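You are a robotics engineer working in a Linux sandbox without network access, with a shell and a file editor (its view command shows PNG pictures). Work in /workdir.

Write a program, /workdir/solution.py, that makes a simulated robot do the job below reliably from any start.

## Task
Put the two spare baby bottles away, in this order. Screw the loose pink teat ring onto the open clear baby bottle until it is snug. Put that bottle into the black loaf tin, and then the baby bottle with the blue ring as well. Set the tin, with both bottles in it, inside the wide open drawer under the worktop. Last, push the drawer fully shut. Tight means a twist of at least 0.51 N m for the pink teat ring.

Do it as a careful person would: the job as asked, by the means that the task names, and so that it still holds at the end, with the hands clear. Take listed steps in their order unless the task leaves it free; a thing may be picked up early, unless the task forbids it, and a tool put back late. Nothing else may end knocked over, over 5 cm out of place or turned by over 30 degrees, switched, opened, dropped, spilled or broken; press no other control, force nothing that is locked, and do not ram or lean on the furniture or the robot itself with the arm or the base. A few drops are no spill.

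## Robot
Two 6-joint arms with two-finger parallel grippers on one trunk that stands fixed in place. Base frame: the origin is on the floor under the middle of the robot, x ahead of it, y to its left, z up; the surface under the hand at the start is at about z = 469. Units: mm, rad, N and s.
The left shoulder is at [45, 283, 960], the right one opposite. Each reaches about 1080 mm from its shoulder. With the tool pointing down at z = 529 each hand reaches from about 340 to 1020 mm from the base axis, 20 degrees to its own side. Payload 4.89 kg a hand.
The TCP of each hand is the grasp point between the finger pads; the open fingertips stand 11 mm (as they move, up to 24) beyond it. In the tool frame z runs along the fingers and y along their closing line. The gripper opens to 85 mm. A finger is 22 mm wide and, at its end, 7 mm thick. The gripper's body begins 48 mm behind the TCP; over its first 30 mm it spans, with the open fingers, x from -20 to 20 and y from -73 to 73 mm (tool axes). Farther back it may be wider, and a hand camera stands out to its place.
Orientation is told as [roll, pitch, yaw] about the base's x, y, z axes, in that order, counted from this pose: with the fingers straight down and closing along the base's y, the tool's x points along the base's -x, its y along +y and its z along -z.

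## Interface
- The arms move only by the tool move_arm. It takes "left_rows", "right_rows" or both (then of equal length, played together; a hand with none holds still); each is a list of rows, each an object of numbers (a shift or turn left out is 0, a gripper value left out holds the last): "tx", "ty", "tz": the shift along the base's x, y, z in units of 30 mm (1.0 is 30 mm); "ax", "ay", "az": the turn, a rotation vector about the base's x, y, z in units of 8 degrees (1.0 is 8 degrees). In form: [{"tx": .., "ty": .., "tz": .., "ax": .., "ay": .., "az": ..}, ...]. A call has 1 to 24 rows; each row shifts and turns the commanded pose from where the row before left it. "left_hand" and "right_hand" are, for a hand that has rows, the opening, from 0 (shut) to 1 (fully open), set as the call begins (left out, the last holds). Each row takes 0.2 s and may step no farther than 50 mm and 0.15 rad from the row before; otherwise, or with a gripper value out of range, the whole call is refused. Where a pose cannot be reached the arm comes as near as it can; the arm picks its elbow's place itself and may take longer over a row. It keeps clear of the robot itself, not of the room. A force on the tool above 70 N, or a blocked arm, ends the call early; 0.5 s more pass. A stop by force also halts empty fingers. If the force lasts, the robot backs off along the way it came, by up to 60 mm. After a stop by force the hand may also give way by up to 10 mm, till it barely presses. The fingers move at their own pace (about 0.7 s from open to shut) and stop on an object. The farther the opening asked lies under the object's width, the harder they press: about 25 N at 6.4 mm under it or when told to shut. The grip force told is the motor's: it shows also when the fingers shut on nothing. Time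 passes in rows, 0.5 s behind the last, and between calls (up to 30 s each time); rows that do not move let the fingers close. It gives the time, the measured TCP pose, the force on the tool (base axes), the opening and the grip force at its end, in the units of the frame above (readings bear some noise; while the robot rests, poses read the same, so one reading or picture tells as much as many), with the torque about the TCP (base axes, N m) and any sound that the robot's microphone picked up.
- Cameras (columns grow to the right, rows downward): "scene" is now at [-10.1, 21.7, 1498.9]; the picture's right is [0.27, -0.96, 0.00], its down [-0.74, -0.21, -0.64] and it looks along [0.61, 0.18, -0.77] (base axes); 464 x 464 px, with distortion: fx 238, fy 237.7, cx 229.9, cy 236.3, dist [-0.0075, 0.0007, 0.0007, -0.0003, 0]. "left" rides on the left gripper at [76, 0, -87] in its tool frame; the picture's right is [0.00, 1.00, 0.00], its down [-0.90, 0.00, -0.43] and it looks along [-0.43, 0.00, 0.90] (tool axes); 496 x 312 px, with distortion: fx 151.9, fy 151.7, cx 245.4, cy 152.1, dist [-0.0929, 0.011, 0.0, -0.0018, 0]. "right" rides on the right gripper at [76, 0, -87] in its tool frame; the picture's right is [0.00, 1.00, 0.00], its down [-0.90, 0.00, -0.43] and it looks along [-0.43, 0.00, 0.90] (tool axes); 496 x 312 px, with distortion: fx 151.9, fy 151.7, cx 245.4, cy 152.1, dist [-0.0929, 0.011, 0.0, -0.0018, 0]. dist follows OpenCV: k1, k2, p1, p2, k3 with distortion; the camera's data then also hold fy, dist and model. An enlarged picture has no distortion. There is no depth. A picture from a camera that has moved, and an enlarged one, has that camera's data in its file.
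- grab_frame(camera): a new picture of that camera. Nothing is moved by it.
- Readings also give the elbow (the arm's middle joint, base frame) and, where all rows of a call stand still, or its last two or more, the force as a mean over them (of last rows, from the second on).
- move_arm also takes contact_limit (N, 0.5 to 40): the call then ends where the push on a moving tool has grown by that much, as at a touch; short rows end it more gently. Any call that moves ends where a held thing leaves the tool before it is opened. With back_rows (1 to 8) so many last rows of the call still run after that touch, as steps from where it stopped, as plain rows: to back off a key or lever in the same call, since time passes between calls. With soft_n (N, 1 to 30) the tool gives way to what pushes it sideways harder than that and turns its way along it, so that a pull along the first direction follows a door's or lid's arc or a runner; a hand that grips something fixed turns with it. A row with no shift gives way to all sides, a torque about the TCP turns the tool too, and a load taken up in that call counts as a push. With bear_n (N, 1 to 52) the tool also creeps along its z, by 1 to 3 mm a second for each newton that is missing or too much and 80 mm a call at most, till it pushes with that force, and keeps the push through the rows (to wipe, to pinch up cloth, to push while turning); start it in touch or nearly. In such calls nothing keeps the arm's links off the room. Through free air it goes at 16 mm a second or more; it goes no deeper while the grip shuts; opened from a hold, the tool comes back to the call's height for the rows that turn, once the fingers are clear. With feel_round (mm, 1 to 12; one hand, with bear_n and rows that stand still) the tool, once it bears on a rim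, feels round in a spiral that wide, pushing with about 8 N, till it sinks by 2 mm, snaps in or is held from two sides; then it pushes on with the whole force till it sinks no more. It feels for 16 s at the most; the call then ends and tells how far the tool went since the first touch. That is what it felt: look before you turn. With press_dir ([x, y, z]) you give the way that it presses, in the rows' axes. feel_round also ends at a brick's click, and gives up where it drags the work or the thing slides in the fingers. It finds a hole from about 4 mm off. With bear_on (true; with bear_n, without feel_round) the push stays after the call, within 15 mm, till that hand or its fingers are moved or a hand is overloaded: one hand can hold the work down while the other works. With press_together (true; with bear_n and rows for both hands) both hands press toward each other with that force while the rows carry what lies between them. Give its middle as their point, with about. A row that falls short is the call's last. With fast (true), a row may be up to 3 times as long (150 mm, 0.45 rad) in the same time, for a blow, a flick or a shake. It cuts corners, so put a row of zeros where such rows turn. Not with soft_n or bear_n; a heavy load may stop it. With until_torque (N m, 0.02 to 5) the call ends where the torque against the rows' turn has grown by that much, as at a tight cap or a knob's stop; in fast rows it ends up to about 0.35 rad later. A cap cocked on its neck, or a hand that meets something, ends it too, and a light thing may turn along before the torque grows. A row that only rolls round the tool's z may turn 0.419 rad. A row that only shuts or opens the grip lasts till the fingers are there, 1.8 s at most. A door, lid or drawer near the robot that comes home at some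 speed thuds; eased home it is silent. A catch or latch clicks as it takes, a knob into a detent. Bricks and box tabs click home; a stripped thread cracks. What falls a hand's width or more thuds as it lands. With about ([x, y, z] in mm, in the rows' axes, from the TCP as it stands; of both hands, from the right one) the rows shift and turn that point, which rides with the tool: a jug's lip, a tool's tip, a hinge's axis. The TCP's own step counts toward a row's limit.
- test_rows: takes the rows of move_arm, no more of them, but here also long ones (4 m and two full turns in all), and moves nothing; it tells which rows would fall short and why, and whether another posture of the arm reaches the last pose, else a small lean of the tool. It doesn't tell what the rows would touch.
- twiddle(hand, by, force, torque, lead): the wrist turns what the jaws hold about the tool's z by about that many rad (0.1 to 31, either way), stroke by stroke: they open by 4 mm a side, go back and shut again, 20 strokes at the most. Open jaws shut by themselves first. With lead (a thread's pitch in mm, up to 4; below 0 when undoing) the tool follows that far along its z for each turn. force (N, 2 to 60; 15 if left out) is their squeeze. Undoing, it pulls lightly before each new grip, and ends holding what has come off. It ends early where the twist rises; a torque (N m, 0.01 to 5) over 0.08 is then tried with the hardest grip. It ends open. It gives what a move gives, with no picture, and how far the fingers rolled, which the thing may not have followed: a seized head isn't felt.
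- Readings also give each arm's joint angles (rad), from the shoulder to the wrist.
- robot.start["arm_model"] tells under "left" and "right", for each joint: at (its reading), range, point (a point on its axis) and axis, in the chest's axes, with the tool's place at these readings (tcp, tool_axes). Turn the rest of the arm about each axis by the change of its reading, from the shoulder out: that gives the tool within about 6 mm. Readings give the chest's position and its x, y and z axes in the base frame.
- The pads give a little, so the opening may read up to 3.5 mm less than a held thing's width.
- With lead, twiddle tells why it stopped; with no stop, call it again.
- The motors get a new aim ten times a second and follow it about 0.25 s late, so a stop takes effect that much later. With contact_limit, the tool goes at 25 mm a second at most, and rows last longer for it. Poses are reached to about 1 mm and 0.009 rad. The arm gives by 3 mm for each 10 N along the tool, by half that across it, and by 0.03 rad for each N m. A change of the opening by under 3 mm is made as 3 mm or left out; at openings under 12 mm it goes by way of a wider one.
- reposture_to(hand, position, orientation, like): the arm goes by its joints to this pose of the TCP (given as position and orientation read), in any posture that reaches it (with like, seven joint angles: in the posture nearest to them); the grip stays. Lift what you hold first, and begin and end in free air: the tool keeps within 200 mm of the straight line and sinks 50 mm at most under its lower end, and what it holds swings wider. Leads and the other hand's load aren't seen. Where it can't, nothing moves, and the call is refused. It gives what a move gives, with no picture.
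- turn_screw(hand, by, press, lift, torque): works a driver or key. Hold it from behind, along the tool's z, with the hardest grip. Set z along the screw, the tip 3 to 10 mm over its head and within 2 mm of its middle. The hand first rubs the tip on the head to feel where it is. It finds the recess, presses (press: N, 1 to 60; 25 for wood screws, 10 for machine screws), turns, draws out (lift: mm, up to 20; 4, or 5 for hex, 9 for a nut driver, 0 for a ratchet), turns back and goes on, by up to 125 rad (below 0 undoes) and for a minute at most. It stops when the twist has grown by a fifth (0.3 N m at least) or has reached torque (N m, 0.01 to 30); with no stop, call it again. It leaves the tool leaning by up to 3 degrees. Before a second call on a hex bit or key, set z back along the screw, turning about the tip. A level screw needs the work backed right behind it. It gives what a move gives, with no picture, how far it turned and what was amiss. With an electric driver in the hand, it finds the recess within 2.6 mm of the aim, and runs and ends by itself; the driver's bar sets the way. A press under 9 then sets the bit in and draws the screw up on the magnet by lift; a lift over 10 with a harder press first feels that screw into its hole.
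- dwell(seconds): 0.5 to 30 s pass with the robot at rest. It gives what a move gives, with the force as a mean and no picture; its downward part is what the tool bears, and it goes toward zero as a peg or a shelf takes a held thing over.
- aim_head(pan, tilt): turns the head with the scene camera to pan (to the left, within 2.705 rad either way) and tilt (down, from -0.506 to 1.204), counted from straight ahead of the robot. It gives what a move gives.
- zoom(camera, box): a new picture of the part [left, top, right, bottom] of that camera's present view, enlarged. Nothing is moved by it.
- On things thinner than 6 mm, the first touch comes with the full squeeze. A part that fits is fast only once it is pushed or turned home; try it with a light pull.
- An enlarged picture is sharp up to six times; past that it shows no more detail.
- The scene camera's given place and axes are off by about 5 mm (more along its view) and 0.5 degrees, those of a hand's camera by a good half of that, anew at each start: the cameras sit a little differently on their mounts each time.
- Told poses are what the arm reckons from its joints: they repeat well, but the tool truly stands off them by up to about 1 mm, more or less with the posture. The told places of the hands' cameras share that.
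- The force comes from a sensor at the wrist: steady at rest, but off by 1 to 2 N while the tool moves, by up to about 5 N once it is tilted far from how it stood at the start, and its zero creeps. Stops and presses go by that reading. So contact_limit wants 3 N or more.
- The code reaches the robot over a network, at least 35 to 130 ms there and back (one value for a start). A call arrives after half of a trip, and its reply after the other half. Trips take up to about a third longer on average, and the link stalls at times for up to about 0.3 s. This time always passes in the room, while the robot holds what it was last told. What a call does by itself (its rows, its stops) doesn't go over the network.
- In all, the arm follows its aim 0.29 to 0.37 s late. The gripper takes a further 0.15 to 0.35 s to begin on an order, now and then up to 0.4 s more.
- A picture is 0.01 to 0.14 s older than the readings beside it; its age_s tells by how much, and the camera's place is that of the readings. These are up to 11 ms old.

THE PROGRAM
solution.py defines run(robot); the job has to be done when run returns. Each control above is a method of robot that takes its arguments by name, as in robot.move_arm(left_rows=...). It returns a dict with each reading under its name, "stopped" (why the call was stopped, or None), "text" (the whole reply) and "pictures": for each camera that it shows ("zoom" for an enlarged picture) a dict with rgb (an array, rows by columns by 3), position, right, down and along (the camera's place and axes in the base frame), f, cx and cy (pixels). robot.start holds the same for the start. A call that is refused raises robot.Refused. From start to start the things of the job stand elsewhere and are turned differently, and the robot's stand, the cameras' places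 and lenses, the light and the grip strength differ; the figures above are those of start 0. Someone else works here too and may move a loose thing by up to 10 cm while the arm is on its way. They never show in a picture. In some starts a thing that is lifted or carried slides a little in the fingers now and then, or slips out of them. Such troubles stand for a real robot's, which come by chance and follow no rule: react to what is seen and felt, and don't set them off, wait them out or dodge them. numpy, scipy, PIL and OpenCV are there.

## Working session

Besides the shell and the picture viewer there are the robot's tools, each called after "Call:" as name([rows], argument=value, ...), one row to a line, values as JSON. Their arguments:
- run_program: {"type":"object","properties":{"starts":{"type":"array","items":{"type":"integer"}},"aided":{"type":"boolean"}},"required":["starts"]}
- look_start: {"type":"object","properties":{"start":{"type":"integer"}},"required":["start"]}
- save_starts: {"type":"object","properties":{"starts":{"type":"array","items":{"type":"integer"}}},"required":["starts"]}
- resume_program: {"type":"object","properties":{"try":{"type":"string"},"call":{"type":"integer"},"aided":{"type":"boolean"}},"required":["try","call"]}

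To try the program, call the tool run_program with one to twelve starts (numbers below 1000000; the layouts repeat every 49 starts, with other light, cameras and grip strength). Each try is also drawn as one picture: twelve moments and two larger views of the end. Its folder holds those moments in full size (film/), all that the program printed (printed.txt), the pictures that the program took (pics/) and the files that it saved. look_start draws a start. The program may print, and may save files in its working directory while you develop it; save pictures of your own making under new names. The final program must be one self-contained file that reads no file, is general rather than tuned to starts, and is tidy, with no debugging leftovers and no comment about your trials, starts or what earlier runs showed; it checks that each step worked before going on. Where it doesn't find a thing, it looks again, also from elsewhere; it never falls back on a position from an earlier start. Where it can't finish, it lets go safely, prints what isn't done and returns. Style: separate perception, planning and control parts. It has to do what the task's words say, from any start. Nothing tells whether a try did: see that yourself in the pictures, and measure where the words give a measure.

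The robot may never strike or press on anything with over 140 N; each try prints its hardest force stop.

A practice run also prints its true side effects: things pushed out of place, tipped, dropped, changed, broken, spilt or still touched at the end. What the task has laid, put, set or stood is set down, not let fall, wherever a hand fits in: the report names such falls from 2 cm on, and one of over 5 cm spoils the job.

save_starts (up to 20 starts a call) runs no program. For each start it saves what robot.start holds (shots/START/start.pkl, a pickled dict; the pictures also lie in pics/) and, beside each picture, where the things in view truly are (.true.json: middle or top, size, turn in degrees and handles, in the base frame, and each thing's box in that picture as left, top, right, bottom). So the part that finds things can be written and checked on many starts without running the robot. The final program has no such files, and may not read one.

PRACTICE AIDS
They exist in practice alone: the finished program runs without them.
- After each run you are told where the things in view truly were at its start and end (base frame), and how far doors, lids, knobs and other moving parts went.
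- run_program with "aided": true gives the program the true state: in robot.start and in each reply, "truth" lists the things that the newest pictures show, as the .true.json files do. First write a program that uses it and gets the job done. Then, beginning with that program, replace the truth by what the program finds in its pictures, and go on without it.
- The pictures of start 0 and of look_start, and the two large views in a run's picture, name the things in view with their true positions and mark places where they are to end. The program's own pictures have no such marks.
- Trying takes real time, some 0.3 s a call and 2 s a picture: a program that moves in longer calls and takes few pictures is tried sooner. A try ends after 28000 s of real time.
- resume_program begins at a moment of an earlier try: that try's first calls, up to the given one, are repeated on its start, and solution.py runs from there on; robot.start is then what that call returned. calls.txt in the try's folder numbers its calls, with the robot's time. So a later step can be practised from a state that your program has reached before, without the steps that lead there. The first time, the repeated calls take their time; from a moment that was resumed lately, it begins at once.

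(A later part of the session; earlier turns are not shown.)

```bash
cd /workdir; cat src/e_ctrl.py
```

```text
# ======================================================================================
# Control
# ======================================================================================

ROW_SHIFT, ROW_TURN, MOST_ROWS = 30.0, math.radians(8.0), 24
TOOL_AT_ZERO = np.diag([-1.0, 1.0, -1.0])

# Paces: the most that one row may shift and turn.
QUICK, LOADED, CAREFUL, FEELING, CREEP = (44.0, 0.14), (26.0, 0.08), (12.0, 0.06), (4.5, 0.04), (1.5, 0.02)
ROLLING = (5.0, 0.36)
TOUCH_N = 4.0


def touch_limit(name):
    """The rise in force which tells that a thing has been set down."""
    return TOUCH_N + (WEIGHT_OF_TIN if name == TIN else 0.0)


def row_batches(poses, pace):
    """Lists of rows, one for each call, that pass along the poses and ease in and out."""
    effort = np.maximum(length(np.diff(origin(poses), axis=0)) / pace[0], length(turn_between(poses[:-1], poses[1:])) / pace[1])
    done = np.r_[0.0, np.cumsum(effort + 1e-6)]
    calls = math.ceil(done[-1] / (MOST_ROWS - 3))
    count = math.ceil(done[-1] / calls) + 2
    share = np.minimum(np.minimum(np.arange(1, count + 1), np.arange(count, 0, -1)), 3.0)
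    marks = np.minimum(np.r_[0.0, np.cumsum(np.tile(share, calls))] * done[-1] / (share.sum() * calls), done[-1])
    shifts = np.diff([np.interp(marks, done, axis) for axis in origin(poses).T]).T
    rotations = Slerp(done, Rotation.from_matrix(poses[:, :3, :3]))(marks)
    steps = np.c_[shifts / ROW_SHIFT, (rotations[1:] * rotations[:-1].inv()).as_rotvec() / ROW_TURN]
    rows = [dict(zip(("tx", "ty", "tz", "ax", "ay", "az"), step)) for step in steps.tolist()]
    return [rows[start:start + count] for start in range(0, len(rows), count)]


class Body:
    """The robot's newest readings, and its plain moves."""

    def __init__(self, robot):
        self.robot, self.reading = robot, robot.start
        self.clicks = 0
        chest = np.array(robot.start["chest position"])
        self.arms = {hand: Arm(robot.start["arm_model"][hand], chest) for hand in HANDS}

    def call(self, control, **arguments):
        try:
            reply = getattr(self.robot, control)(**arguments)
        except self.robot.Refused as refusal:
            raise Setback(f"{control} was refused: {refusal}") from refusal
        if "left_position" in reply:
            self.reading = reply
        self.clicks += "click" in reply["text"]
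        return reply

    def pose(self, hand):
        pose = frame(np.array(self.reading[f"{hand}_position"]))
        pose[:3, :3] = Rotation.from_euler("xyz", self.reading[f"{hand}_orientation"]).as_matrix() @ TOOL_AT_ZERO
        return pose

    def joints(self, hand):
        return np.array(self.reading[f"{hand}_joint angles"])[REAL_JOINTS]

    def opening(self, hand):
        return self.reading[f"{hand}_opening"]

    def spheres(self, hand):
        return np.column_stack(self.arms[hand].spheres(self.joints(hand), self.opening(hand)))

    def force(self, hand):
        return np.array(self.reading[f"{hand}_wrist_force"])

    def play(self, hand, rows, opening=None, **options):
        if opening is not None:
            options[f"{hand}_hand"] = min(opening / FULL_OPENING, 1.0)
        return self.call("move_arm", **{f"{hand}_rows": rows}, **options)

    def stay(self, hand, rows=1, **options):
        return self.play(hand, [{"tx": 0.0}] * rows, **options)

    def follow(self, hand, poses, pace=QUICK, **options):
        """Move the tool through the poses; returns whether a touch that was asked for ended it."""
        poses = np.concatenate([self.pose(hand)[None], np.reshape(poses, (-1, 4, 4))])
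        for rows in row_batches(poses, pace):
            stopped = self.play(hand, rows + [{"tx": 0.0}], **options)["stopped"]
            if stopped and "contact_limit" in options and "as much as was asked" in stopped:
                return True
            if stopped:
                raise Setback(stopped)
        if length(origin(self.pose(hand)) - origin(poses[-1])) > 15:
            raise Setback(f"the {hand} hand did not get where it was sent")
        return False

    def settle(self, hand, pose):
        """Take out what is left between the tool and a pose that it has nearly reached."""
        self.stay(hand, 2)
        now = self.pose(hand)
        if length(origin(now) - origin(pose)) > 0.4 or length(turn_between(now, pose)) > 0.006:
            self.follow(hand, pose, CAREFUL)

    def feel(self, hand, shift, pace=CREEP, limit=TOUCH_N):
        """Shift the tool until it touches something; returns whether it did."""
        return self.follow(hand, shifted(self.pose(hand), shift), pace, contact_limit=limit)


class Handler:
    """Looks for things, takes them, carries them and sets them down, checking each step."""

    def __init__(self, body, eyes):
        self.body, self.eyes, self.scene = body, eyes, eyes.scene
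        self.planner = Planner(self.scene, body)
        self.holds = {}        # for a hand that has lifted something, the tool's pose in that thing's frame

    # ---- empty hands

    def travel(self, hand, goals, opening=None):
        """Bring an empty hand to the first of the goals that it has a way to."""
        self.withdraw(hand)
        for goal in goals:
            if (way := self.planner.free_way(hand, goal)) is not None:
                self.body.follow(hand, way, opening=opening)
                return
        raise Setback(f"the {hand} arm has no clear way")

    def withdraw(self, hand):
        """Back out and rise above everything on the worktop."""
        if self.body.pose(hand)[2, 3] < HOVER_Z - 20:
            way = self.planner.way_up(hand)
            self.body.follow(hand, way[:2], CAREFUL)
            self.body.follow(hand, way[2:])

    def rest(self, hand):
        poses = self.planner.rest_poses(hand)
        if not any(length(origin(pose) - origin(self.body.pose(hand))) < 10 for pose in poses):
            self.travel(hand, poses, FULL_OPENING)

    def look_at(self, hand, target, distance=420.0, dip=math.radians(60.0)):
        """Bring a hand's camera to face the target; returns whether that could be done."""
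        poses = self.planner.look_poses(hand, target, distance, dip)
        if poses:
            self.travel(hand, poses, FULL_OPENING)
        return bool(poses)

    # ---- taking

    def take(self, hand, name, grip, space_now, jaws=None):
        """Close in on a thing, looking again on the way since it may have been moved, and grip it."""
        body, things = self.body, self.scene.things
        wide, width = jaws or JAWS[name]
        way = space_now().approaches(grip[None])[0][0]
        self.travel(hand, way[:1], wide)
        for stretch, pace in ((slice(1, 4), LOADED), (slice(4, 6), CAREFUL)):
            expected = things[name]
            self.eyes.inspect(name, hand)
            way = things[name] @ np.linalg.inv(expected) @ way
            if length(origin(things[name]) - origin(expected)) > 35 or space_now().along(way[None, stretch.start:])[0] < -4:
                raise Setback(f"the {name} is not where it was")
            body.follow(hand, way[stretch], pace)
        body.settle(hand, way[-1])
        body.stay(hand, opening=0.0)
        body.stay(hand, 2)
        if not self.grips(hand, width):
            self.scene.doubted.add(name)
            raise Setback(f"the fingers closed to {body.opening(hand):.0f} mm, not on the {name}")
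        self.scene.held[hand] = name
        if name != TIN:
            things[name] = shifted(things[name], (origin(body.pose(hand)) - origin(way[-1])) * [1, 1, 0])

    def grips(self, hand, width):
        return abs(self.body.opening(hand) - width) < 6.0

    # ---- carrying

    def bring(self, name, places):
        """Move a thing to the best of the places that places() gives; returns False if no hand can."""
        try:
            for self.planner.slack in CLUTTER_SLACKS:
                goals, costs = places()
                if len(goals) and (choice := self.planner.choose_grip(name, goals, costs)):
                    break
            else:
                return False
            hand, grip = choice
            self.take(hand, name, grip, lambda: self.planner.taking_space(hand, name))
            self.set_down(hand, self.carry(hand, places))
            self.let_go(hand)
            return True
        finally:
            self.planner.slack = 0.0

    def move_load(self, hand, poses, pace, **options):
        """Follow poses with a thing in the hand, and keep the scene up to date."""
        scene, name = self.scene, self.scene.held[hand]
        hold = self.holds.setdefault(hand, np.linalg.inv(scene.things[name]) @ self.body.pose(hand))
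        try:
            return self.body.follow(hand, poses, pace, **options)
        finally:
            scene.move(name, self.body.pose(hand) @ np.linalg.inv(hold))
            if not self.grips(hand, JAWS[name][1]):
                del self.holds[hand], scene.held[hand]
                for part in scene.with_contents(name):
                    del scene.things[part]
                raise Setback(f"the {name} slipped out of the fingers")

    def carry(self, hand, places):
        """Carry the gripped thing to above one of the places, and return that place."""
        name = self.scene.held[hand]
        self.eyes.watch()
        for _ in range(3):
            goals, costs = places()
            plan = self.planner.carry(hand, name, self.body.pose(hand), goals, costs) if len(goals) else None
            if plan is None:
                break
            goal, way = plan
            self.move_load(hand, way[:1], CAREFUL)
            self.move_load(hand, way[1:], LOADED)
            if name == TIN or not self.scene.over_tin(goal):
                return goal
            expected = self.scene.things[TIN]
            self.eyes.inspect(TIN, hand)
            shift = origin(self.scene.things[TIN] @ np.linalg.inv(expected) @ goal) - origin(goal)
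            if length(shift) < 20:
                self.move_load(hand, shifted(self.body.pose(hand), shift), CAREFUL)
                return shifted(goal, shift)
        raise Setback(f"there is no way to carry the {name}")

    def set_down(self, hand, goal):
        """Lower the thing in the hand until it stands."""
        name = self.scene.held[hand]

        def height():
            return self.scene.things[name][2, 3] - goal[2, 3]

        def lower(to, pace, **options):
            return height() > to and self.move_load(hand, shifted(self.body.pose(hand), (to - height()) * UP), pace, **options)

        limit = touch_limit(name)
        lower(LIFT_OVER_TIN - 10 if name != TIN else 60.0, LOADED)
        if not (lower(8.0, FEELING, contact_limit=limit) or lower(-14.0, CREEP, contact_limit=limit)):
            raise Setback(f"the {name} met nothing to stand on")
        if height() > 22:
            self.move_load(hand, shifted(self.body.pose(hand), 30 * UP), CAREFUL)
            raise Setback(f"the {name} met something on its way down")
        pose = self.scene.things[name]
        self.scene.move(name, frame(origin(pose) - height() * UP, yaw_of(pose)))
        del self.holds[hand]

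    def open_up(self, hand):
        """Open the fingers far enough to leave what they grip."""
        self.scene.held.pop(hand, None)
        self.holds.pop(hand, None)
        if self.body.reading[f"{hand}_finger_force"] > 5 and self.body.opening(hand) > 3:
            self.body.stay(hand, opening=max(self.body.opening(hand) + 23, JAWS[TIN][0]))
            self.body.stay(hand, 2)

    def let_go(self, hand):
        """Open the hand, draw it back and see that the thing stands where it was left."""
        name = self.scene.held[hand]
        self.open_up(hand)
        way = self.planner.way_up(hand)
        self.body.follow(hand, way[:2], CAREFUL)
        try:
            self.eyes.inspect(name, hand)
        finally:
            self.body.follow(hand, way[2:])

    def put_aside(self, hand):
        """Set a lifted thing down at a free place, or failing that right where it is."""
        name = self.scene.held[hand]
        try:
            self.set_down(hand, self.carry(hand, lambda: self.planner.spare_places(name, hand)))
        except Setback:
            if hand in self.holds:
                self.scene.doubted.update(self.scene.with_contents(name))
                self.move_load(hand, shifted(self.body.pose(hand), (DRAWER_FLOOR_Z - 20 - self.scene.things[name][2, 3]) * UP),
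                               FEELING, contact_limit=touch_limit(name))

    def free_hands(self):
        """Set down whatever is carried, open both hands and draw them in."""
        for hand in list(self.holds):
            self.put_aside(hand)
        for hand in sorted(HANDS, key=lambda hand: -self.body.pose(hand)[2, 3]):
            self.open_up(hand)
            self.rest(hand)
```

```bash
cd /workdir; cat src/f_job.py src/z_dev.py
```

```text
# ======================================================================================
# The job
# ======================================================================================

STEPS = ("screw the pink ring on", "put the pink bottle into the tin", "put the blue bottle into the tin",
         "set the tin in the drawer", "push the drawer shut")
TIGHTENING_TORQUE = 1.3 * SNUG_TORQUE
THREAD_LEAD = 3.5
LEAST_THREAD_TURN = 2.5        # a ring that binds sooner sits askew
MOST_MOVES, MOST_SETBACKS = 32, 14

# Rounds of looks at the worktop: for the left and the right hand, how far from the things' middle, and the dip.
SURVEY_ROUNDS = (((220, 60), (-220, 60)), ((0, 45), (-520, 55)), ((480, 50), (40, 42)))


class Job:
    """Takes whichever step is due, judging by what is seen, until all is done."""

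    def __init__(self, robot):
        self.body = Body(robot)
        self.eyes = Eyes(self.body)
        self.handler = Handler(self.body, self.eyes)
        self.scene, self.planner = self.eyes.scene, self.handler.planner
        self.ring_on = self.ring_tight = self.drawer_used = self.drawer_shut = False
        self.ring_turned = 0.0

    def steps_left(self):
        scene = self.scene
        steps = ((self.ring_tight, self.screw_ring), (scene.in_tin(PINK), lambda: self.put_in_tin(PINK)),
                 (scene.in_tin(BLUE), lambda: self.put_in_tin(BLUE)), (scene.in_drawer(TIN), self.put_tin_away),
                 (self.drawer_shut, self.push_drawer))
        return [(words, action) for words, (done, action) in zip(STEPS, steps) if not done]

    def run(self):
        """Work until all is done or there have been too many setbacks; returns the steps that are left."""
        setbacks = 0
        for _ in range(MOST_MOVES):
            if not self.steps_left() or setbacks >= MOST_SETBACKS:
                break
            try:
                self.handler.free_hands()
                if self.scene.pushed == 0:
                    self.look_round()
                self.steps_left()[0][1]()
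            except Setback as setback:
                setbacks += 1
                print(f"Setback: {setback}")
                if setbacks % 3 == 0:
                    self.scene.doubted.update(self.scene.things)
        try:
            self.handler.free_hands()
        except Setback as setback:
            print(f"The hands are not drawn in: {setback}")
        return [words for words, _ in self.steps_left()]

    # ---- finding the things

    def missing(self):
        needed = [TIN, BLUE] + ([PINK] if self.ring_on else [RING, OPEN])
        return [name for name in needed if name not in self.scene.things]

    def look_round(self):
        """Bring the scene up to date."""
        while self.scene.doubted:
            self.scene.things.pop(self.scene.doubted.pop(), None)
        self.eyes.watch()
        if self.missing():
            self.survey(self.missing())

    def survey(self, wanted):
        """Look for things and map what stands round them: with the head, then with the hands from more and more places."""
        eyes, scene = self.eyes, self.scene
        whole, enlarged = eyes.overview()
        close, distant, middle = [enlarged], eyes.cameras.first + [whole], eyes.middle
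        for looks in SURVEY_ROUNDS:
            for hand, (aside, dip) in zip(HANDS, looks):
                close += self.view_of(hand, vec(400.0, middle + aside, WORKTOP_Z), dip)
                if self.drawer_used:
                    close += self.view_of(hand, vec(-40.0, 0.0, DRAWER_FLOOR_Z), 75)
            eyes.search(wanted, close, self.drawer_used)
            if not self.missing():
                break
        scene.clutter = map_clutter(close, distant, scene)
        if lost := self.missing():
            if not self.ring_tight and (RING in lost or PINK in lost):
                self.ring_on = not self.ring_on
                scene.doubted.update((OPEN, RING, PINK))
            raise Setback("not found: " + ", ".join(lost))

    def view_of(self, hand, place, dip):
        """A list with the hand's picture of a place in the room frame, empty if it cannot be had."""
        target = placed(self.scene.room, place[None])[0]
        if not self.handler.look_at(hand, target, 420.0 + 0.4 * (WORKTOP_Z - place[2]), math.radians(dip)):
            return []
        picture = self.eyes.cameras.whole(hand)
        self.handler.rest(hand)
        return [picture]

    # ---- the ring

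    def screw_ring(self):
        """Do what screwing needs next: make room, or hold the bottle and turn the ring on."""
        planner, handler, things = self.planner, self.handler, self.scene.things
        bottle = planner.bottle()
        options = planner.choose_screwing(with_ring=bottle == OPEN)
        if not options:
            options = planner.choose_screwing(with_ring=False)
            if not (options and handler.bring(RING, lambda: planner.free_spots(RING, [options[0].screwer]))):
                raise Setback("there is no place to screw the ring on")
        elif length(options[0].spot - origin(things[bottle])) > 1:
            spots = frame(np.array([option.spot for option in options])), 0.5 * np.arange(len(options))
            if not (handler.bring(bottle, lambda: spots) or handler.bring(bottle, lambda: planner.free_spots(bottle, HANDS))):
                raise Setback(f"no hand can move the {bottle}")
        else:
            plan = options[0]
            handler.take(plan.holder, bottle, plan.hold, lambda: planner.holding_space(plan.holder), JAWS[OPEN])
            neck = self.pinpoint(plan.screwer, bottle)
            if bottle == OPEN:
                neck = self.seat_ring(plan.screwer, neck)
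            self.tighten(plan.screwer, neck)

    def pinpoint(self, hand, name):
        """A bottle's foot, seen from above with the wrist turned three ways."""
        sweep = self.planner.sweep(hand, origin(self.scene.things[name]), NECK_LOOK_Z + (name == PINK) * 40)
        way = self.planner.taking_space(hand, name).approaches(sweep[:1], standoff=0.0)[0][0]
        self.handler.travel(hand, way[:1], FULL_OPENING)
        pictures = []
        for poses, pace in ((way[1:4], CAREFUL), (sweep[1:3], ROLLING), (sweep[3:], ROLLING)):
            self.body.follow(hand, poses, pace)
            self.body.settle(hand, poses[-1])
            pictures.append(self.eyes.sight(name, hand))
        return self.eyes.pinpoint(name, pictures)

    def over_neck(self, hand, neck, ring_z):
        """The upright tool pose that has the ring's foot so far above the bottle's foot."""
        return tool_frame(neck + (ring_z + RING_GRIP_Z) * UP, yaw_of(self.body.pose(hand)) + math.pi, math.pi / 2)

    def seat_ring(self, hand, neck):
        """Fetch the ring, let it down over the neck and open the fingers; returns where the neck was felt to be."""
        body, handler, planner, scene = self.body, self.handler, self.planner, self.scene
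        grips, room = planner.ring_grips(hand)
        if room[0] < LEAST_ROOM:
            raise Setback("the ring cannot be reached beside the bottle")
        handler.take(hand, RING, grips[0], lambda: planner.taking_space(hand, RING))
        handler.carry(hand, lambda: (frame(neck + (BOTTLE_HEIGHT + LIFT) * UP)[None], np.zeros(1)))
        offset = self.eyes.ring_offset(hand)
        above = self.over_neck(hand, neck - offset, BOTTLE_HEIGHT + 7)
        handler.move_load(hand, above, CAREFUL)
        body.settle(hand, above)
        seated_z = neck[2] + RING_SEATED_Z + RING_GRIP_Z
        if not handler.move_load(hand, shifted(above, -24 * UP), CREEP, contact_limit=TOUCH_N):
            raise Setback("the ring met no bottle")
        if body.pose(hand)[2, 3] > seated_z + 2.5:
            felt = body.stay(hand, 2, bear_n=8.0, feel_round=6.0)["stopped"] or ""
            if body.pose(hand)[2, 3] > seated_z + 2.5 and "two sides" not in felt:
                handler.move_load(hand, shifted(body.pose(hand), 25 * UP), CAREFUL)
                raise Setback("the ring does not drop over the neck")
            neck = neck + (origin(body.pose(hand)) - origin(above)) * [1, 1, 0]
        handler.open_up(hand)
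        del scene.things[RING], scene.things[OPEN]
        scene.things[PINK], scene.held = frame(neck), dict.fromkeys(scene.held, PINK)
        self.ring_on, self.ring_turned = True, 0.0
        return neck

    def tighten(self, hand, neck):
        """Turn the seated ring until the wrist measures more twist than snug needs; take it off if it does not run true."""
        body, scene = self.body, self.scene
        grip = self.over_neck(hand, neck, RING_SEATED_Z)
        body.follow(hand, grip, CAREFUL)
        body.settle(hand, grip)
        for _ in range(2):
            reply = body.call("twiddle", hand=hand, by=7.0, force=30.0, torque=TIGHTENING_TORQUE, lead=THREAD_LEAD)
            self.ring_turned += reply["fingers rolled"]
            if "rose to the torque" in reply["text"]:
                self.ring_tight = self.ring_turned > LEAST_THREAD_TURN
                break
        if not self.ring_tight:
            self.take_ring_off(hand, neck)
            raise Setback("the ring did not run tight on the thread")
        scene.held[hand] = PINK
        self.handler.let_go(hand)

    def take_ring_off(self, hand, neck):
        body, scene = self.body, self.scene
        body.call("twiddle", hand=hand, by=-min(self.ring_turned, 5.0) - 2.0, force=30.0, lead=-THREAD_LEAD)
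        if self.handler.grips(hand, JAWS[RING][1]):
            del scene.things[PINK]
            scene.things.update({OPEN: frame(neck), RING: frame(origin(body.pose(hand)) - RING_GRIP_Z * UP)})
            scene.held, self.ring_on = {**dict.fromkeys(scene.held, OPEN), hand: RING}, False
            self.handler.move_load(hand, self.over_neck(hand, neck, BOTTLE_HEIGHT + LIFT), CAREFUL)

    # ---- the tin

    def put_in_tin(self, name):
        """Do what filling needs next: draw the tin near, or stand the bottle in it."""
        planner, handler = self.planner, self.handler
        if not self.scene.contents(TIN) and planner.loading_room(self.scene.things[TIN][None])[0] < 20:
            if not handler.bring(TIN, planner.tin_stations):
                raise Setback("no hand can draw the tin near")
        elif not (handler.bring(name, lambda: planner.slots(name)) or handler.bring(name, lambda: planner.free_spots(name, HANDS))):
            raise Setback(f"no hand can bring the {name} to the tin")

    def put_tin_away(self):
        self.drawer_used = True
        if not (self.handler.bring(TIN, self.planner.drawer_places) or self.handler.bring(TIN, self.planner.tin_stations)):
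            raise Setback("no hand can lift the tin")

    # ---- the drawer

    def push_drawer(self):
        """Push the drawer in as far as one stroke goes; the last stroke eases it home."""
        body, scene, inward = self.body, self.scene, self.scene.room[:3, 0]
        if (push := self.planner.choose_push()) is None:
            raise Setback("no hand can push the drawer")
        hand, way = push.hand, self.planner.way_to_push(push.touch)
        self.handler.travel(hand, way[:1], 0.0)
        body.follow(hand, way[1:-1], LOADED)
        before, last = scene.pushed, scene.pushed + push.stroke > DRAWER_TRAVEL - 1
        try:
            body.follow(hand, shifted(push.touch, max(push.stroke - 20 * last, 0) * inward), CAREFUL)
            if last:
                self.drawer_shut = self.ease_home(hand, shifted(push.touch, (DRAWER_TRAVEL - before) * inward))
        finally:
            scene.pushed = min(max(before, before + (origin(body.pose(hand)) - origin(push.touch)) @ inward), DRAWER_TRAVEL)
        body.follow(hand, self.planner.way_to_push(body.pose(hand))[-2::-1], LOADED)
        if last and not self.drawer_shut:
            raise Setback("the drawer has not come home")

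    def ease_home(self, hand, home):
        """Push on until the drawer stops, and harder if its catch has not clicked; returns whether it is shut."""
        body, inward, clicks = self.body, self.scene.room[:3, 0], self.body.clicks
        for limit in (20.0, 40.0):
            stopped = body.follow(hand, shifted(home, 20 * inward), CREEP, contact_limit=limit)
            if body.clicks > clicks:
                break
        return stopped and (origin(home) - origin(body.pose(hand))) @ inward < 15


def run(robot):
    try:
        left = Job(robot).run()
    except Setback as setback:
        print(f"Setback: {setback}")
        left = STEPS
    print("Not done: " + "; ".join(left) if left else "Done.")


import pickle, time, traceback
TRUE = {OPEN: 'pink baby bottle', PINK: 'pink baby bottle', BLUE: 'chilled milk bottle', TIN: 'loaf tin', RING: 'pink teat ring'}
class D: T = {}; n = 0; clock = 0; scene = None; tag = 'first'; fresh = (); log = open('log.txt', 'w')
def L(*a): print(f'{D.clock:6.1f}', *a, file=D.log, flush=True)
def _true(name):
    t = D.T.get(TRUE[name])
    return None if t is None else frame(np.r_[t['centre'][:2], t['foot_top_z'][0]], math.radians(t['yaw']) if name == TIN else 0.0)
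def _err(name, pose):
    t = _true(name)
    if t is None: return 'at ' + str(local(D.scene.room, origin(pose)).round().astype(int))
    d = origin(pose) - origin(t); tilt = D.T[TRUE[name]]['tilt']
    return (f"err {length(d[:2]):.1f} dz {d[2]:.0f}" + (f" yaw {math.degrees(wrap(2 * (yaw_of(pose) - yaw_of(t))) / 2):.1f}" if name == TIN else '')
            + (f' TILT {tilt}' if tilt > 2 else '') + (' BIG' if length(d[:2]) > 10 else '') + ('' if TRUE[name] in D.fresh else ' (stale)'))
def _wrap(cls, name):
    def deco(f):
        old = getattr(cls, name); setattr(cls, name, lambda self, *a, **k: f(old, self, *a, **k))
    return deco
@_wrap(Body, 'call')
def _(old, self, control, **a):
    r = old(self, control, **a); D.clock = r.get('clock', D.clock)
    if 'pictures' in r and r['pictures']: D.fresh = [t['name'] for t in r.get('truth', [])]
    for t in r.get('truth', []): D.T[t['name']] = t
    known = ('clock', 'left_', 'right_', 'chest', 'head pan', 'left joints', 'right joints')
    extra = [l[:130] for l in r['text'].split('\n') if not l.startswith(known)]
    if control in ('move_arm', 'twiddle') and extra:
        h = a.get('hand') or ('left' if 'left_rows' in a else 'right')
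        L(control, h, r[h + '_position'], r[h + '_wrist_force'], r[h + '_opening'], r[h + '_finger_force'], extra)
    return r
@_wrap(Cameras, '_picture')
def _(old, self, camera, data):
    p = old(self, camera, data); D.n += 1
    pickle.dump(dict(pic=dict(p.__dict__), mounts=dict(self.mounts), truth=dict(D.T), fresh=D.fresh, tool=None if camera == 'scene' else self.body.pose(camera),
                     things=dict(D.scene.things) if D.scene else {}, room=D.scene.room if D.scene else None), open(f'p{D.n:03d}_{D.tag}.pkl', 'wb'))
    return p
@_wrap(Eyes, '__init__')
def _(old, self, body):
    for t in body.robot.start.get('truth', []): D.T[t['name']] = t
    old(self, body)
    L('room', origin(self.scene.room).round(1), round(math.degrees(yaw_of(self.scene.room)), 2), D.T.get('wide middle drawer inside', {}).get('top'), {c: origin(m).round(1).tolist() for c, m in self.cameras.mounts.items()})
@_wrap(Eyes, 'overview')
def _(old, self, *a): D.tag = 'survey'; D.scene = self.scene; return old(self, *a)
@_wrap(Eyes, 'watch')
def _(old, self): D.tag = 'watch'; old(self)
@_wrap(Eyes, 'sight')
def _(old, self, name, hand): D.tag = 'sight_' + name.replace(' ', ''); return old(self, name, hand)
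_locate = locate
def locate(*a):
    D.match = _locate(*a); D.matches = getattr(D, 'matches', [])[-7:] + [(a[0], D.match)]; return D.match
@_wrap(Eyes, 'search')
def _(old, self, names, pictures, *a):
    D.matches = []; t = time.time(); old(self, names, pictures, *a)
    L(f'search {len(pictures)} pics {time.time() - t:.0f}s:', '; '.join(f"{n} q{m.quality:.2f} s{m.seen:.1f} {_err(n, m.pose)}" for n, m in D.matches if m.seen > 0 and (m.pose[2, 3] > 900 or m.quality > .2)))
@_wrap(Eyes, 'notice_moves')
def _(old, self, picture):
    was = dict(self.scene.things); old(self, picture)
    for n, p in self.scene.things.items():
        if length(origin(p) - origin(was[n])) > 1: L('MOVED', f'p{D.n}', picture.camera, n, (origin(p) - origin(was[n])).round(), _err(n, p))
@_wrap(Eyes, 'inspect')
def _(old, self, name, hand):
    D.tag = 'inspect_' + name.replace(' ', ''); was = self.scene.things[name]
    try: old(self, name, hand)
    finally: L('inspect', f'p{D.n}', hand, name, f"q{D.match.quality:.2f} s{D.match.seen:.2f} shift {length(origin(D.match.pose) - origin(was)):.1f}", _err(name, D.match.pose))
_pinpoint = pinpoint
def pinpoint(name, pictures, foot):
    f, q = _pinpoint(name, pictures, foot); L('pinpoint', name, f'q{q:.2f} shift {length(f - foot):.1f}', f.round(1), _err(name, frame(f))); return f, q
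_ring = ring_in_hand
def ring_in_hand(picture, foot):
    f, s = _ring(picture, foot); L('ring in hand', (f - foot).round(1), f'slid {s:.1f}', _err(RING, frame(f))); return f, s
_map = map_clutter
def map_clutter(close, distant, scene):
    c = _map(close, distant, scene); pickle.dump((c.heights, scene.room, dict(scene.things)), open(f'clutter{D.n:03d}.pkl', 'wb')); return c
@_wrap(Handler, 'take')
def _(old, self, hand, name, grip, *a):
    L('take', hand, name, f'p{math.degrees(math.asin(min(1, -grip[2, 2]))):.0f} slack {self.planner.slack}'); old(self, hand, name, grip, *a)
    L('took', f"{self.body.opening(hand)} mm {self.body.reading[hand + '_finger_force']:.0f} N")
_si = Setback.__init__
def _si2(self, *a): _si(self, *a); L('SETBACK', *a)
Setback.__init__ = _si2
_run = run
def run(robot):
    t = time.process_time()
    try: _run(robot)
    finally: print(f'clock {D.clock:.0f} cpu {time.process_time() - t:.0f} pics {D.n}')
```

```bash
cd /workdir; head -c 18000 src/d_plan.py
```

```text
# ======================================================================================
# Planning
# ======================================================================================

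ENOUGH_ROOM = 35.0             # more clearance than this earns nothing
LEAST_ROOM = 4.0
CLUTTER_SLACKS = (0.0, 15.0)
TRAVEL_ROOMS = (24.0, 12.0, 6.0)
STANDOFF = 75.0                # last straight stretch to a grip
HOVER_Z = 1112.0               # from here the hand clears everything that may have been moved
HOVER_STYLES = ((55, 0, 0), (55, 14, 40), (0, 0, 25), (0, 28, 70))     # least pitch, lean, pull toward the base
LIFT = 18.0
LIFT_OVER_TIN = TIN_HEIGHT + 26.0
TIN_LEAN = math.radians(22.0)  # at this lean, pads and flange hold the tin level
HOLD_PITCH, HOLD_HEIGHT = math.radians(25.0), 57.0
RING_GRIP_Z = 23.0
NECK_LOOK_Z = WORKTOP_Z + BOTTLE_HEIGHT + 45.0
HEADINGS = np.radians(np.arange(-180.0, 180.0, 10.0))

# Opening on the way in, and the opening that the thing gives when it is gripped.
JAWS = {OPEN: (80.0, 58.0), RING: (76.0, 52.0), PINK: (76.0, 52.0), BLUE: (76.0, 52.0), TIN: (40.0, 10.0)}


def box(name, pose, u, v, z):
    """A named block, given by its spans in an upright frame."""
    spans = np.array([u, v, z], float)
    return name, pose @ frame(spans.mean(1)), (spans[:, 1] - spans[:, 0]) / 2


def box_distance(pose, half, points):
    outside = np.abs(local(pose, points)) - half
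    return length(np.maximum(outside, 0)) + np.minimum(outside.max(-1), 0)


def furniture(room, pushed):
    """The kitchen and the robot's stand as blocks, with the drawer pushed in by so much."""
    wide, drawer, base = (-3000, 3000), room @ frame(vec(pushed, 0, 0)), np.eye(4)
    return [
        box("worktop", room, (WORKTOP_EDGE_U, WALL_U), wide, (870, WORKTOP_Z - 8)),
        box("cupboards", room, (FRONTS_U, WALL_U), wide, (0, 880)),
        box("wall", room, (WALL_U, 1500), wide, (0, 2500)),
        box("wall cupboards", room, (WALL_CUPBOARD_U, WALL_U), wide, (WALL_CUPBOARD_Z, 2500)),
        box("upper handles", room, (UPPER_HANDLE_U - 7, FRONTS_U), wide, (UPPER_HANDLE_Z - 8, UPPER_HANDLE_Z + 8)),
        box("left handles", room, (UPPER_HANDLE_U - 7, FRONTS_U), (PANEL_HALF + 50, 3000), (0, 860)),
        box("right handles", room, (UPPER_HANDLE_U - 7, FRONTS_U), (-3000, -PANEL_HALF - 50), (0, 860)),
        box("panel", drawer, (PANEL_OUT_U, PANEL_IN_U), (-PANEL_HALF, PANEL_HALF), (420, DRAWER_TOP_Z)),
        box("handle", drawer, (HANDLE_U - 7, PANEL_OUT_U), (-HANDLE_HALF, HANDLE_HALF), (HANDLE_Z - 8, HANDLE_Z + 8)),
        box("drawer floor", drawer, (PANEL_IN_U, DRAWER_BACK_U), (-DRAWER_HALF, DRAWER_HALF), (420, DRAWER_FLOOR_Z - 8)),
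        box("left side", drawer, (PANEL_IN_U, DRAWER_BACK_U), (DRAWER_HALF - 5, DRAWER_HALF + 20), (420, DRAWER_TOP_Z)),
        box("right side", drawer, (PANEL_IN_U, DRAWER_BACK_U), (-DRAWER_HALF - 20, 5 - DRAWER_HALF), (420, DRAWER_TOP_Z)),
        box("stand", base, (-125, 165), (-555, 555), (760, 800)),
        box("column", base, (-60, 100), (-80, 80), (0, 800)),
        box("neck", base, (-125, -45), (-40, 40), (800, 1450)),
        box("head", base, (-150, 40), (-90, 90), (1420, 1620)),
    ]


class Space:
    """Measures the room that one arm, its gripper and its load have among the obstacles."""

    def __init__(self, arm, opening, boxes, balls, clutter, slack, load=None, touching=()):
        self.arm, self.boxes, self.balls, self.touching = arm, boxes, balls, touching
        self.clutter, self.slack = clutter, slack
        wrist, hand = gripper_spheres(opening)
        near = hand if load is None else np.vstack([hand, load])
        self.carried = np.vstack([wrist, near])
        self.may_touch = len(near)

    def at_joints(self, joints):
        room = self.arm.leeway(joints)
        reached = room > 0
        if reached.any():
            room[reached] = np.minimum(room[reached], self._gaps(joints[reached]))
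        return room

    def at_poses(self, poses):
        return self.at_joints(self.arm.solve(poses))

    def along(self, ways):
        """The least room on each of a batch of ways (N, S, 4, 4), up to what is enough."""
        joints = self.arm.solve(ways)
        room = self.arm.leeway(joints).min(-1)
        room[np.nan_to_num(np.abs(np.diff(joints, axis=-2))).max((-1, -2), initial=0) > 2.0] = -999.0
        usable = room > 0
        if usable.any():
            room[usable] = self.at_joints(joints[usable]).min(-1)
        return np.minimum(room, ENOUGH_ROOM)

    def approaches(self, grips, standoff=STANDOFF):
        """For each grip the way in that has most room, and that room."""
        ways = way_in(grips, standoff, self.arm.base, HOVER_STYLES[0])
        room = self.along(ways)
        at_grip = np.minimum(self.at_poses(grips), ENOUGH_ROOM)
        for style in HOVER_STYLES[1:]:
            tight = np.flatnonzero((room < at_grip - 3) & (at_grip > -50))
            if len(tight) == 0:
                break
            others = way_in(grips[tight], standoff, self.arm.base, style)
            gain = self.along(others) - room[tight]
            ways[tight[gain > 3]] = others[gain > 3]
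            room[tight[gain > 3]] += gain[gain > 3]
        return ways, room

    def _gaps(self, joints):
        pose, links, link_radii = self.arm.links(joints)
        carried = placed(pose, self.carried[:, :3])
        centres, radii = np.concatenate([links, carried], 1), np.r_[link_radii, self.carried[:, 3]]
        gaps = [(self.clutter.distance(centres) - radii).min(1) + self.slack]
        for name, block, half in self.boxes:
            part = self._part(name)
            gaps.append((box_distance(block, half, centres[:, part]) - radii[part]).min(1))
        for name, balls in self.balls:
            part = self._part(name)
            gaps.append(ball_gaps(centres[:, part], radii[part], balls[:, :3], balls[:, 3]))
        gaps.append(ball_gaps(carried, self.carried[:, 3], links[:, :17], link_radii[:17]))
        return np.min(gaps, 0)

    def _part(self, name):
        return slice(-self.may_touch if name in self.touching else None)


def ball_gaps(centres, radii, others, other_radii):
    """The least gap between spheres (N, K) and other spheres (M) or (N, M)."""
    squares = (dot(centres, centres)[..., None] + dot(others, others)[..., None, :]
               - 2 * centres @ np.swapaxes(others, -1, -2))
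    return (np.sqrt(np.maximum(squares, 0)) - radii[:, None] - other_radii).min((1, 2))


def best_first(bounds, evaluate, wanted=6, chunk=150, budget=9000):
    """Indices of the best candidates; evaluate(indices) is dear and never exceeds the bounds."""
    order = np.argsort(-bounds, kind="stable")
    order = order[np.isfinite(bounds[order])][:budget]
    values = np.empty(0)
    for start in range(0, len(order), chunk):
        if len(values) >= wanted and np.sort(values)[-wanted] >= bounds[order[start]]:
            break
        values = np.r_[values, evaluate(order[start:start + chunk])]
    return [order[k] for k in np.argsort(-values, kind="stable")[:wanted] if np.isfinite(values[k])]


def acceptable(room, least=LEAST_ROOM):
    return np.where(room >= least, room, -np.inf)


def connect(start, end, room_at, draw_vias, scale):
    """Closely spaced states from start to end, by the shortest clear way with up to two corners.

    The clearance asked for eases off near ends that have less. Returns None if there is no way.
    """
    at_ends = room_at(np.array([start, end])) - 2.0

    def states_of(corners):
        pieces = [np.linspace(a, b, 2 + int(length((b - a) * scale) / 20))[1:] for a, b in zip(corners, corners[1:])]
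        return np.vstack([start[None]] + pieces)

    def is_clear(states, wanted):
        needed = np.minimum.reduce([np.full(len(states), wanted)] + [
            room + 0.1 * length((states - state) * scale) for room, state in zip(at_ends, (start, end))])
        return bool((room_at(states) >= needed).all())

    for wanted in TRAVEL_ROOMS:
        if is_clear(direct := states_of([start, end]), wanted):
            return direct
        vias = draw_vias(700)
        vias = vias[room_at(vias) >= wanted]
        ways = [[start, via, end] for via in vias] + [[start, a, b, end] for a, b in zip(vias, np.roll(vias, 1, 0))]
        ways.sort(key=lambda corners: length(np.diff(corners, axis=0) * scale).sum())
        for corners in ways[:400]:
            if is_clear(states := states_of(corners), wanted):
                return states
    return None


def pitched(poses, heading, angle):
    """The poses turned about their own level axes so that what points along heading dips by the angle."""
    result = poses.copy()
    result[:, :3, :3] = Rotation.from_rotvec(np.cross(UP, heading) * angle[:, None]).as_matrix() @ poses[:, :3, :3]
    return result


def way_in(grips, standoff, base, style):
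    """Poses (N, 6, 4, 4) down to each grip from a hover, where the hand stops to look."""
    least_pitch, lean, pull = math.radians(style[0]), math.radians(style[1]), style[2]
    pitch = np.arcsin(np.clip(-grips[:, 2, 2], -1, 1))
    standoff = np.clip((HOVER_Z - 20 - grips[:, 2, 3]) / np.maximum(np.sin(pitch), 0.1), 0, standoff)
    near = backed(grips, standoff)
    ahead, outward = unit(grips[:, :3, 2] * [1, 1, 0]), unit((origin(grips) - base) * [1, 1, 0])
    steeper = np.maximum(least_pitch - pitch, 0)
    hover = pitched(pitched(near, ahead, steeper), outward, -np.clip(pitch - math.radians(40.0), 0, lean))
    rise = np.maximum(HOVER_Z - near[:, 2, 3], 0)[:, None] * UP - 170 * steeper[:, None] * ahead - pull * outward
    way = np.stack([shifted(hover, rise), shifted(hover, rise * 0.6), shifted(near, rise * 0.15), near,
                    backed(grips, standoff / 2), grips], 1)
    low = grips[:, 2, 3] < DRAWER_TOP_Z
    way[low, :3] = shifted(near[low, None], np.array([1.0, 0.45, 0.2])[:, None] * (rise[low] * UP)[:, None])
    return way


def round_grips(foot, styles):
    """Grips from all sides on an upright round thing; a style is (pitch, height, inset, penalty)."""
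    style, heading, side = combinations(np.arange(len(styles)), HEADINGS, (1, -1))
    pitch, height, inset, penalty = np.array(styles, float)[style].T
    keep = (side > 0) | (pitch < 89)
    grips = backed(tool_frame(foot + height[:, None] * UP, heading, np.radians(pitch), side), inset)
    return grips[keep], penalty[keep]


def wall_grips(loaded):
    """Grips on the tin's wall in the tin's frame; a loaded tin is taken by a long side's middle."""
    quarter, along, lean, side = combinations(
        (1, 3) if loaded else range(4), (0,) if loaded else (0, -0.55, 0.55),
        (0,) if loaded else np.radians((0, -20, 20, -38, 38, -50, 50)), (1, -1))
    outward = vec(np.cos(quarter * math.pi / 2), np.sin(quarter * math.pi / 2), 0.0)
    lengthwise = np.cross(UP, outward)
    reach, half_wall = (np.where(quarter % 2, a, b) for a, b in (TIN_HALF[::-1], TIN_HALF))
    inward = -outward * math.sin(TIN_LEAN) - UP * math.cos(TIN_LEAN)
    cos, sin = np.cos(lean)[:, None], np.sin(lean)[:, None]
    z, x = cos * inward + sin * lengthwise, (cos * lengthwise - sin * inward) * side[:, None]
    flange = outward * (reach - TIN_FLANGE / 2)[:, None] + lengthwise * (along * half_wall)[:, None] + (TIN_HEIGHT - 1) * UP
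    penalty = 6 * np.abs(lean) + 8 * np.abs(along) + 3 * (quarter % 2 == 0)
    return backed(from_axes(flange, x, z), -8.0), penalty


def grips_on(name, pose, loaded=False):
    """All the ways to take a thing: tool poses, and how much less each is liked."""
    if name == TIN:
        grips, penalty = wall_grips(loaded)
        return pose @ grips, penalty
    band = RING_TIGHT_Z + BAND_HEIGHT / 2
    styles = {
        OPEN: [(35, 64, 5, 0), (45, 72, 5, 1), (25, 57, 4, 2), (55, 77, 6, 3)],
        RING: [(90, RING_GRIP_Z, 0, 0), (70, 15, 11, 4), (55, 15, 12, 8)],
    }.get(name, [(90, band + 1, 9, 0), (75, band + 1, 9, 1), (60, band + 2, 8, 2), (45, band + 2, 7, 4), (30, band + 1, 6, 7)])
    return round_grips(origin(pose), styles)


@dataclass
class Screwing:
    """Who holds the bottle where and how, and who turns the ring."""
    holder: str
    screwer: str
    spot: np.ndarray
    hold: np.ndarray
    heading: float


@dataclass
class Push:
    """One straight push on the drawer's front, from the touch on."""
    hand: str
    touch: np.ndarray
    stroke: float


class Planner:
    """Chooses grips, places and ways from the scene and from how the arms stand."""

    def __init__(self, scene, body):
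        self.scene, self.body, self.arms = scene, body, body.arms
        self.random = np.random.default_rng(0)
        self.slack = 0.0       # how much of the clutter map's generous outline may be used up

    # ---- obstacles

    def space(self, hand, opening, load=None, touching=(), things=None, other=None, travelling=False, pushed=None):
        """The obstacles for one hand; things and other stand in for how all stands now."""
        scene, other_hand = self.scene, HANDS[hand == "left"]
        boxes = furniture(scene.room, scene.pushed if pushed is None else pushed)
        boxes.append(box("other base", frame(self.arms[other_hand].base), (-65, 65), (-65, 65), (-170, 70)))
        if travelling:
            boxes.append(box("things", scene.room, (WORKTOP_EDGE_U, WALL_U), (-3000, 3000), (WORKTOP_Z, HOVER_Z - 55)))
        if other is None:
            other = self.body.spheres(other_hand)
        balls = [("other arm", other)]
        for name, pose in (scene.things if things is None else things).items():
            if name == TIN:
                boxes.append((TIN, pose @ frame(UP * TIN_HEIGHT / 2), np.r_[TIN_HALF, TIN_HEIGHT / 2]))
            else:
                balls.append((name, moved_spheres(pose, thing_spheres(name))))
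        return Space(self.arms[hand], opening, boxes, balls, scene.clutter, self.slack, load, touching)

    def without(self, *names):
        return {name: pose for name, pose in self.scene.things.items() if name not in names}

    def room_for(self, name, poses, ignored=()):
        """The room that a thing would have all round it at places on the worktop."""
        own = thing_spheres(name)
        centres = placed(poses, own[:, :3])
        gaps = [(self.scene.clutter.distance(centres) - own[:, 3]).min(1),
                (local(self.scene.room, centres)[..., 0] - own[:, 3]).min(1) - WORKTOP_EDGE_U + 25]
        for other, pose in self.without(name, *ignored).items():
            balls = moved_spheres(pose, thing_spheres(other))
            gaps.append(ball_gaps(centres, own[:, 3], balls[:, :3], balls[:, 3]))
        return np.min(gaps, 0)

    def worktop_points(self, depths, step):
        u, v = combinations(WORKTOP_EDGE_U + np.asarray(depths), np.arange(-1200.0, 1200.0, step))
        points = placed(self.scene.room, vec(u, v, WORKTOP_Z))
        return points[np.min([length(points - arm.base) for arm in self.arms.values()], 0) < 1050]

    # ---- ways

    def free_way(self, hand, goal, load=None):
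        """Tool poses that bring a hand to the goal, above everything on the worktop."""
        arm = self.arms[hand]
        space = self.space(hand, FULL_OPENING, load=load, travelling=True)
        start, end = self.body.joints(hand), arm.solve(goal)

        def draw_vias(count):
            spread = self.random.uniform(0.1, 0.7, (count, 1)) * [0.8, 0.8, 1.0, 1.0, 0.5, 0.3]
            return start + self.random.uniform(0, 1, (count, 1)) * (end - start) + self.random.normal(size=(count, 6)) * spread

        joints = None if arm.leeway(end) <= 0 else connect(
            start, end, space.at_joints, draw_vias, np.array([800, 800, 550, 260, 240, 100.0]))
        return None if joints is None else arm.pose(joints)

    def carrying_way(self, space, hold, start, goal, turn, lift):
        """Tool poses that lift a thing and carry it, upright, to above its goal."""
        yaw = yaw_of(start)
        first, last = np.r_[origin(start) + lift[0] * UP, yaw], np.r_[origin(goal) + lift[1] * UP, yaw + turn]

        def poses_of(states):
            return frame(states[:, :3], states[:, 3]) @ hold

        def draw_vias(count):
            vias = first + self.random.uniform(0, 1, (count, 1)) * (last - first)
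            vias += self.random.normal(size=(count, 4)) * self.random.uniform(0, 1, (count, 1)) * [160, 160, 0, 0.4]
            vias[:, 2] = max(first[2], last[2]) + self.random.choice([0, 0, 0, 40, 90, 150, 190], count)
            return vias

        states = connect(first, last, lambda states: space.at_poses(poses_of(states)), draw_vias, np.array([1, 1, 1.5, 200.0]))
        return None if states is None else poses_of(states)

    def way_up(self, hand):
        """Poses that take an empty hand from where it is to above everything, backing out first if that helps."""
        pose, opening = self.body.pose(hand), self.body.opening(hand)
        near = [name for name, thing in self.scene.things.items() if length(origin(thing) - origin(pose)) < 170]
        space = self.space(hand, opening, touching=("worktop", "drawer floor", "panel"), things=self.without(*near))
        options = [space.approaches(pose[None], standoff)[0][0, 4::-1] for standoff in (STANDOFF, STANDOFF / 2, 0.0)]
        return options[np.argmax(np.minimum(space.along(np.array(options)), 10) + [2, 1, 0])]

    def look_poses(self, hand, target, distance, dip):
        """Tool poses whose camera looks at the target about so, the best first."""
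        arm = self.arms[hand]
        bearing = math.atan2(*(target - arm.base)[1::-1])
        heading, far, steep = combinations(bearing + np.radians(np.arange(-60, 61, 10.0)),
                                           distance * np.array([1, 0.8, 1.25, 1.5, 1.9]), dip + np.radians([0, -10, 10, -20]))
        sight = vec(np.cos(heading) * np.cos(steep), np.sin(heading) * np.cos(steep), -np.sin(steep))
        poses = tool_frame(target - far[:, None] * sight, heading, steep + CAMERA_TILT - math.radians(17))
        poses = poses @ frame(-CAMERA_IN_TOOL)
   
```

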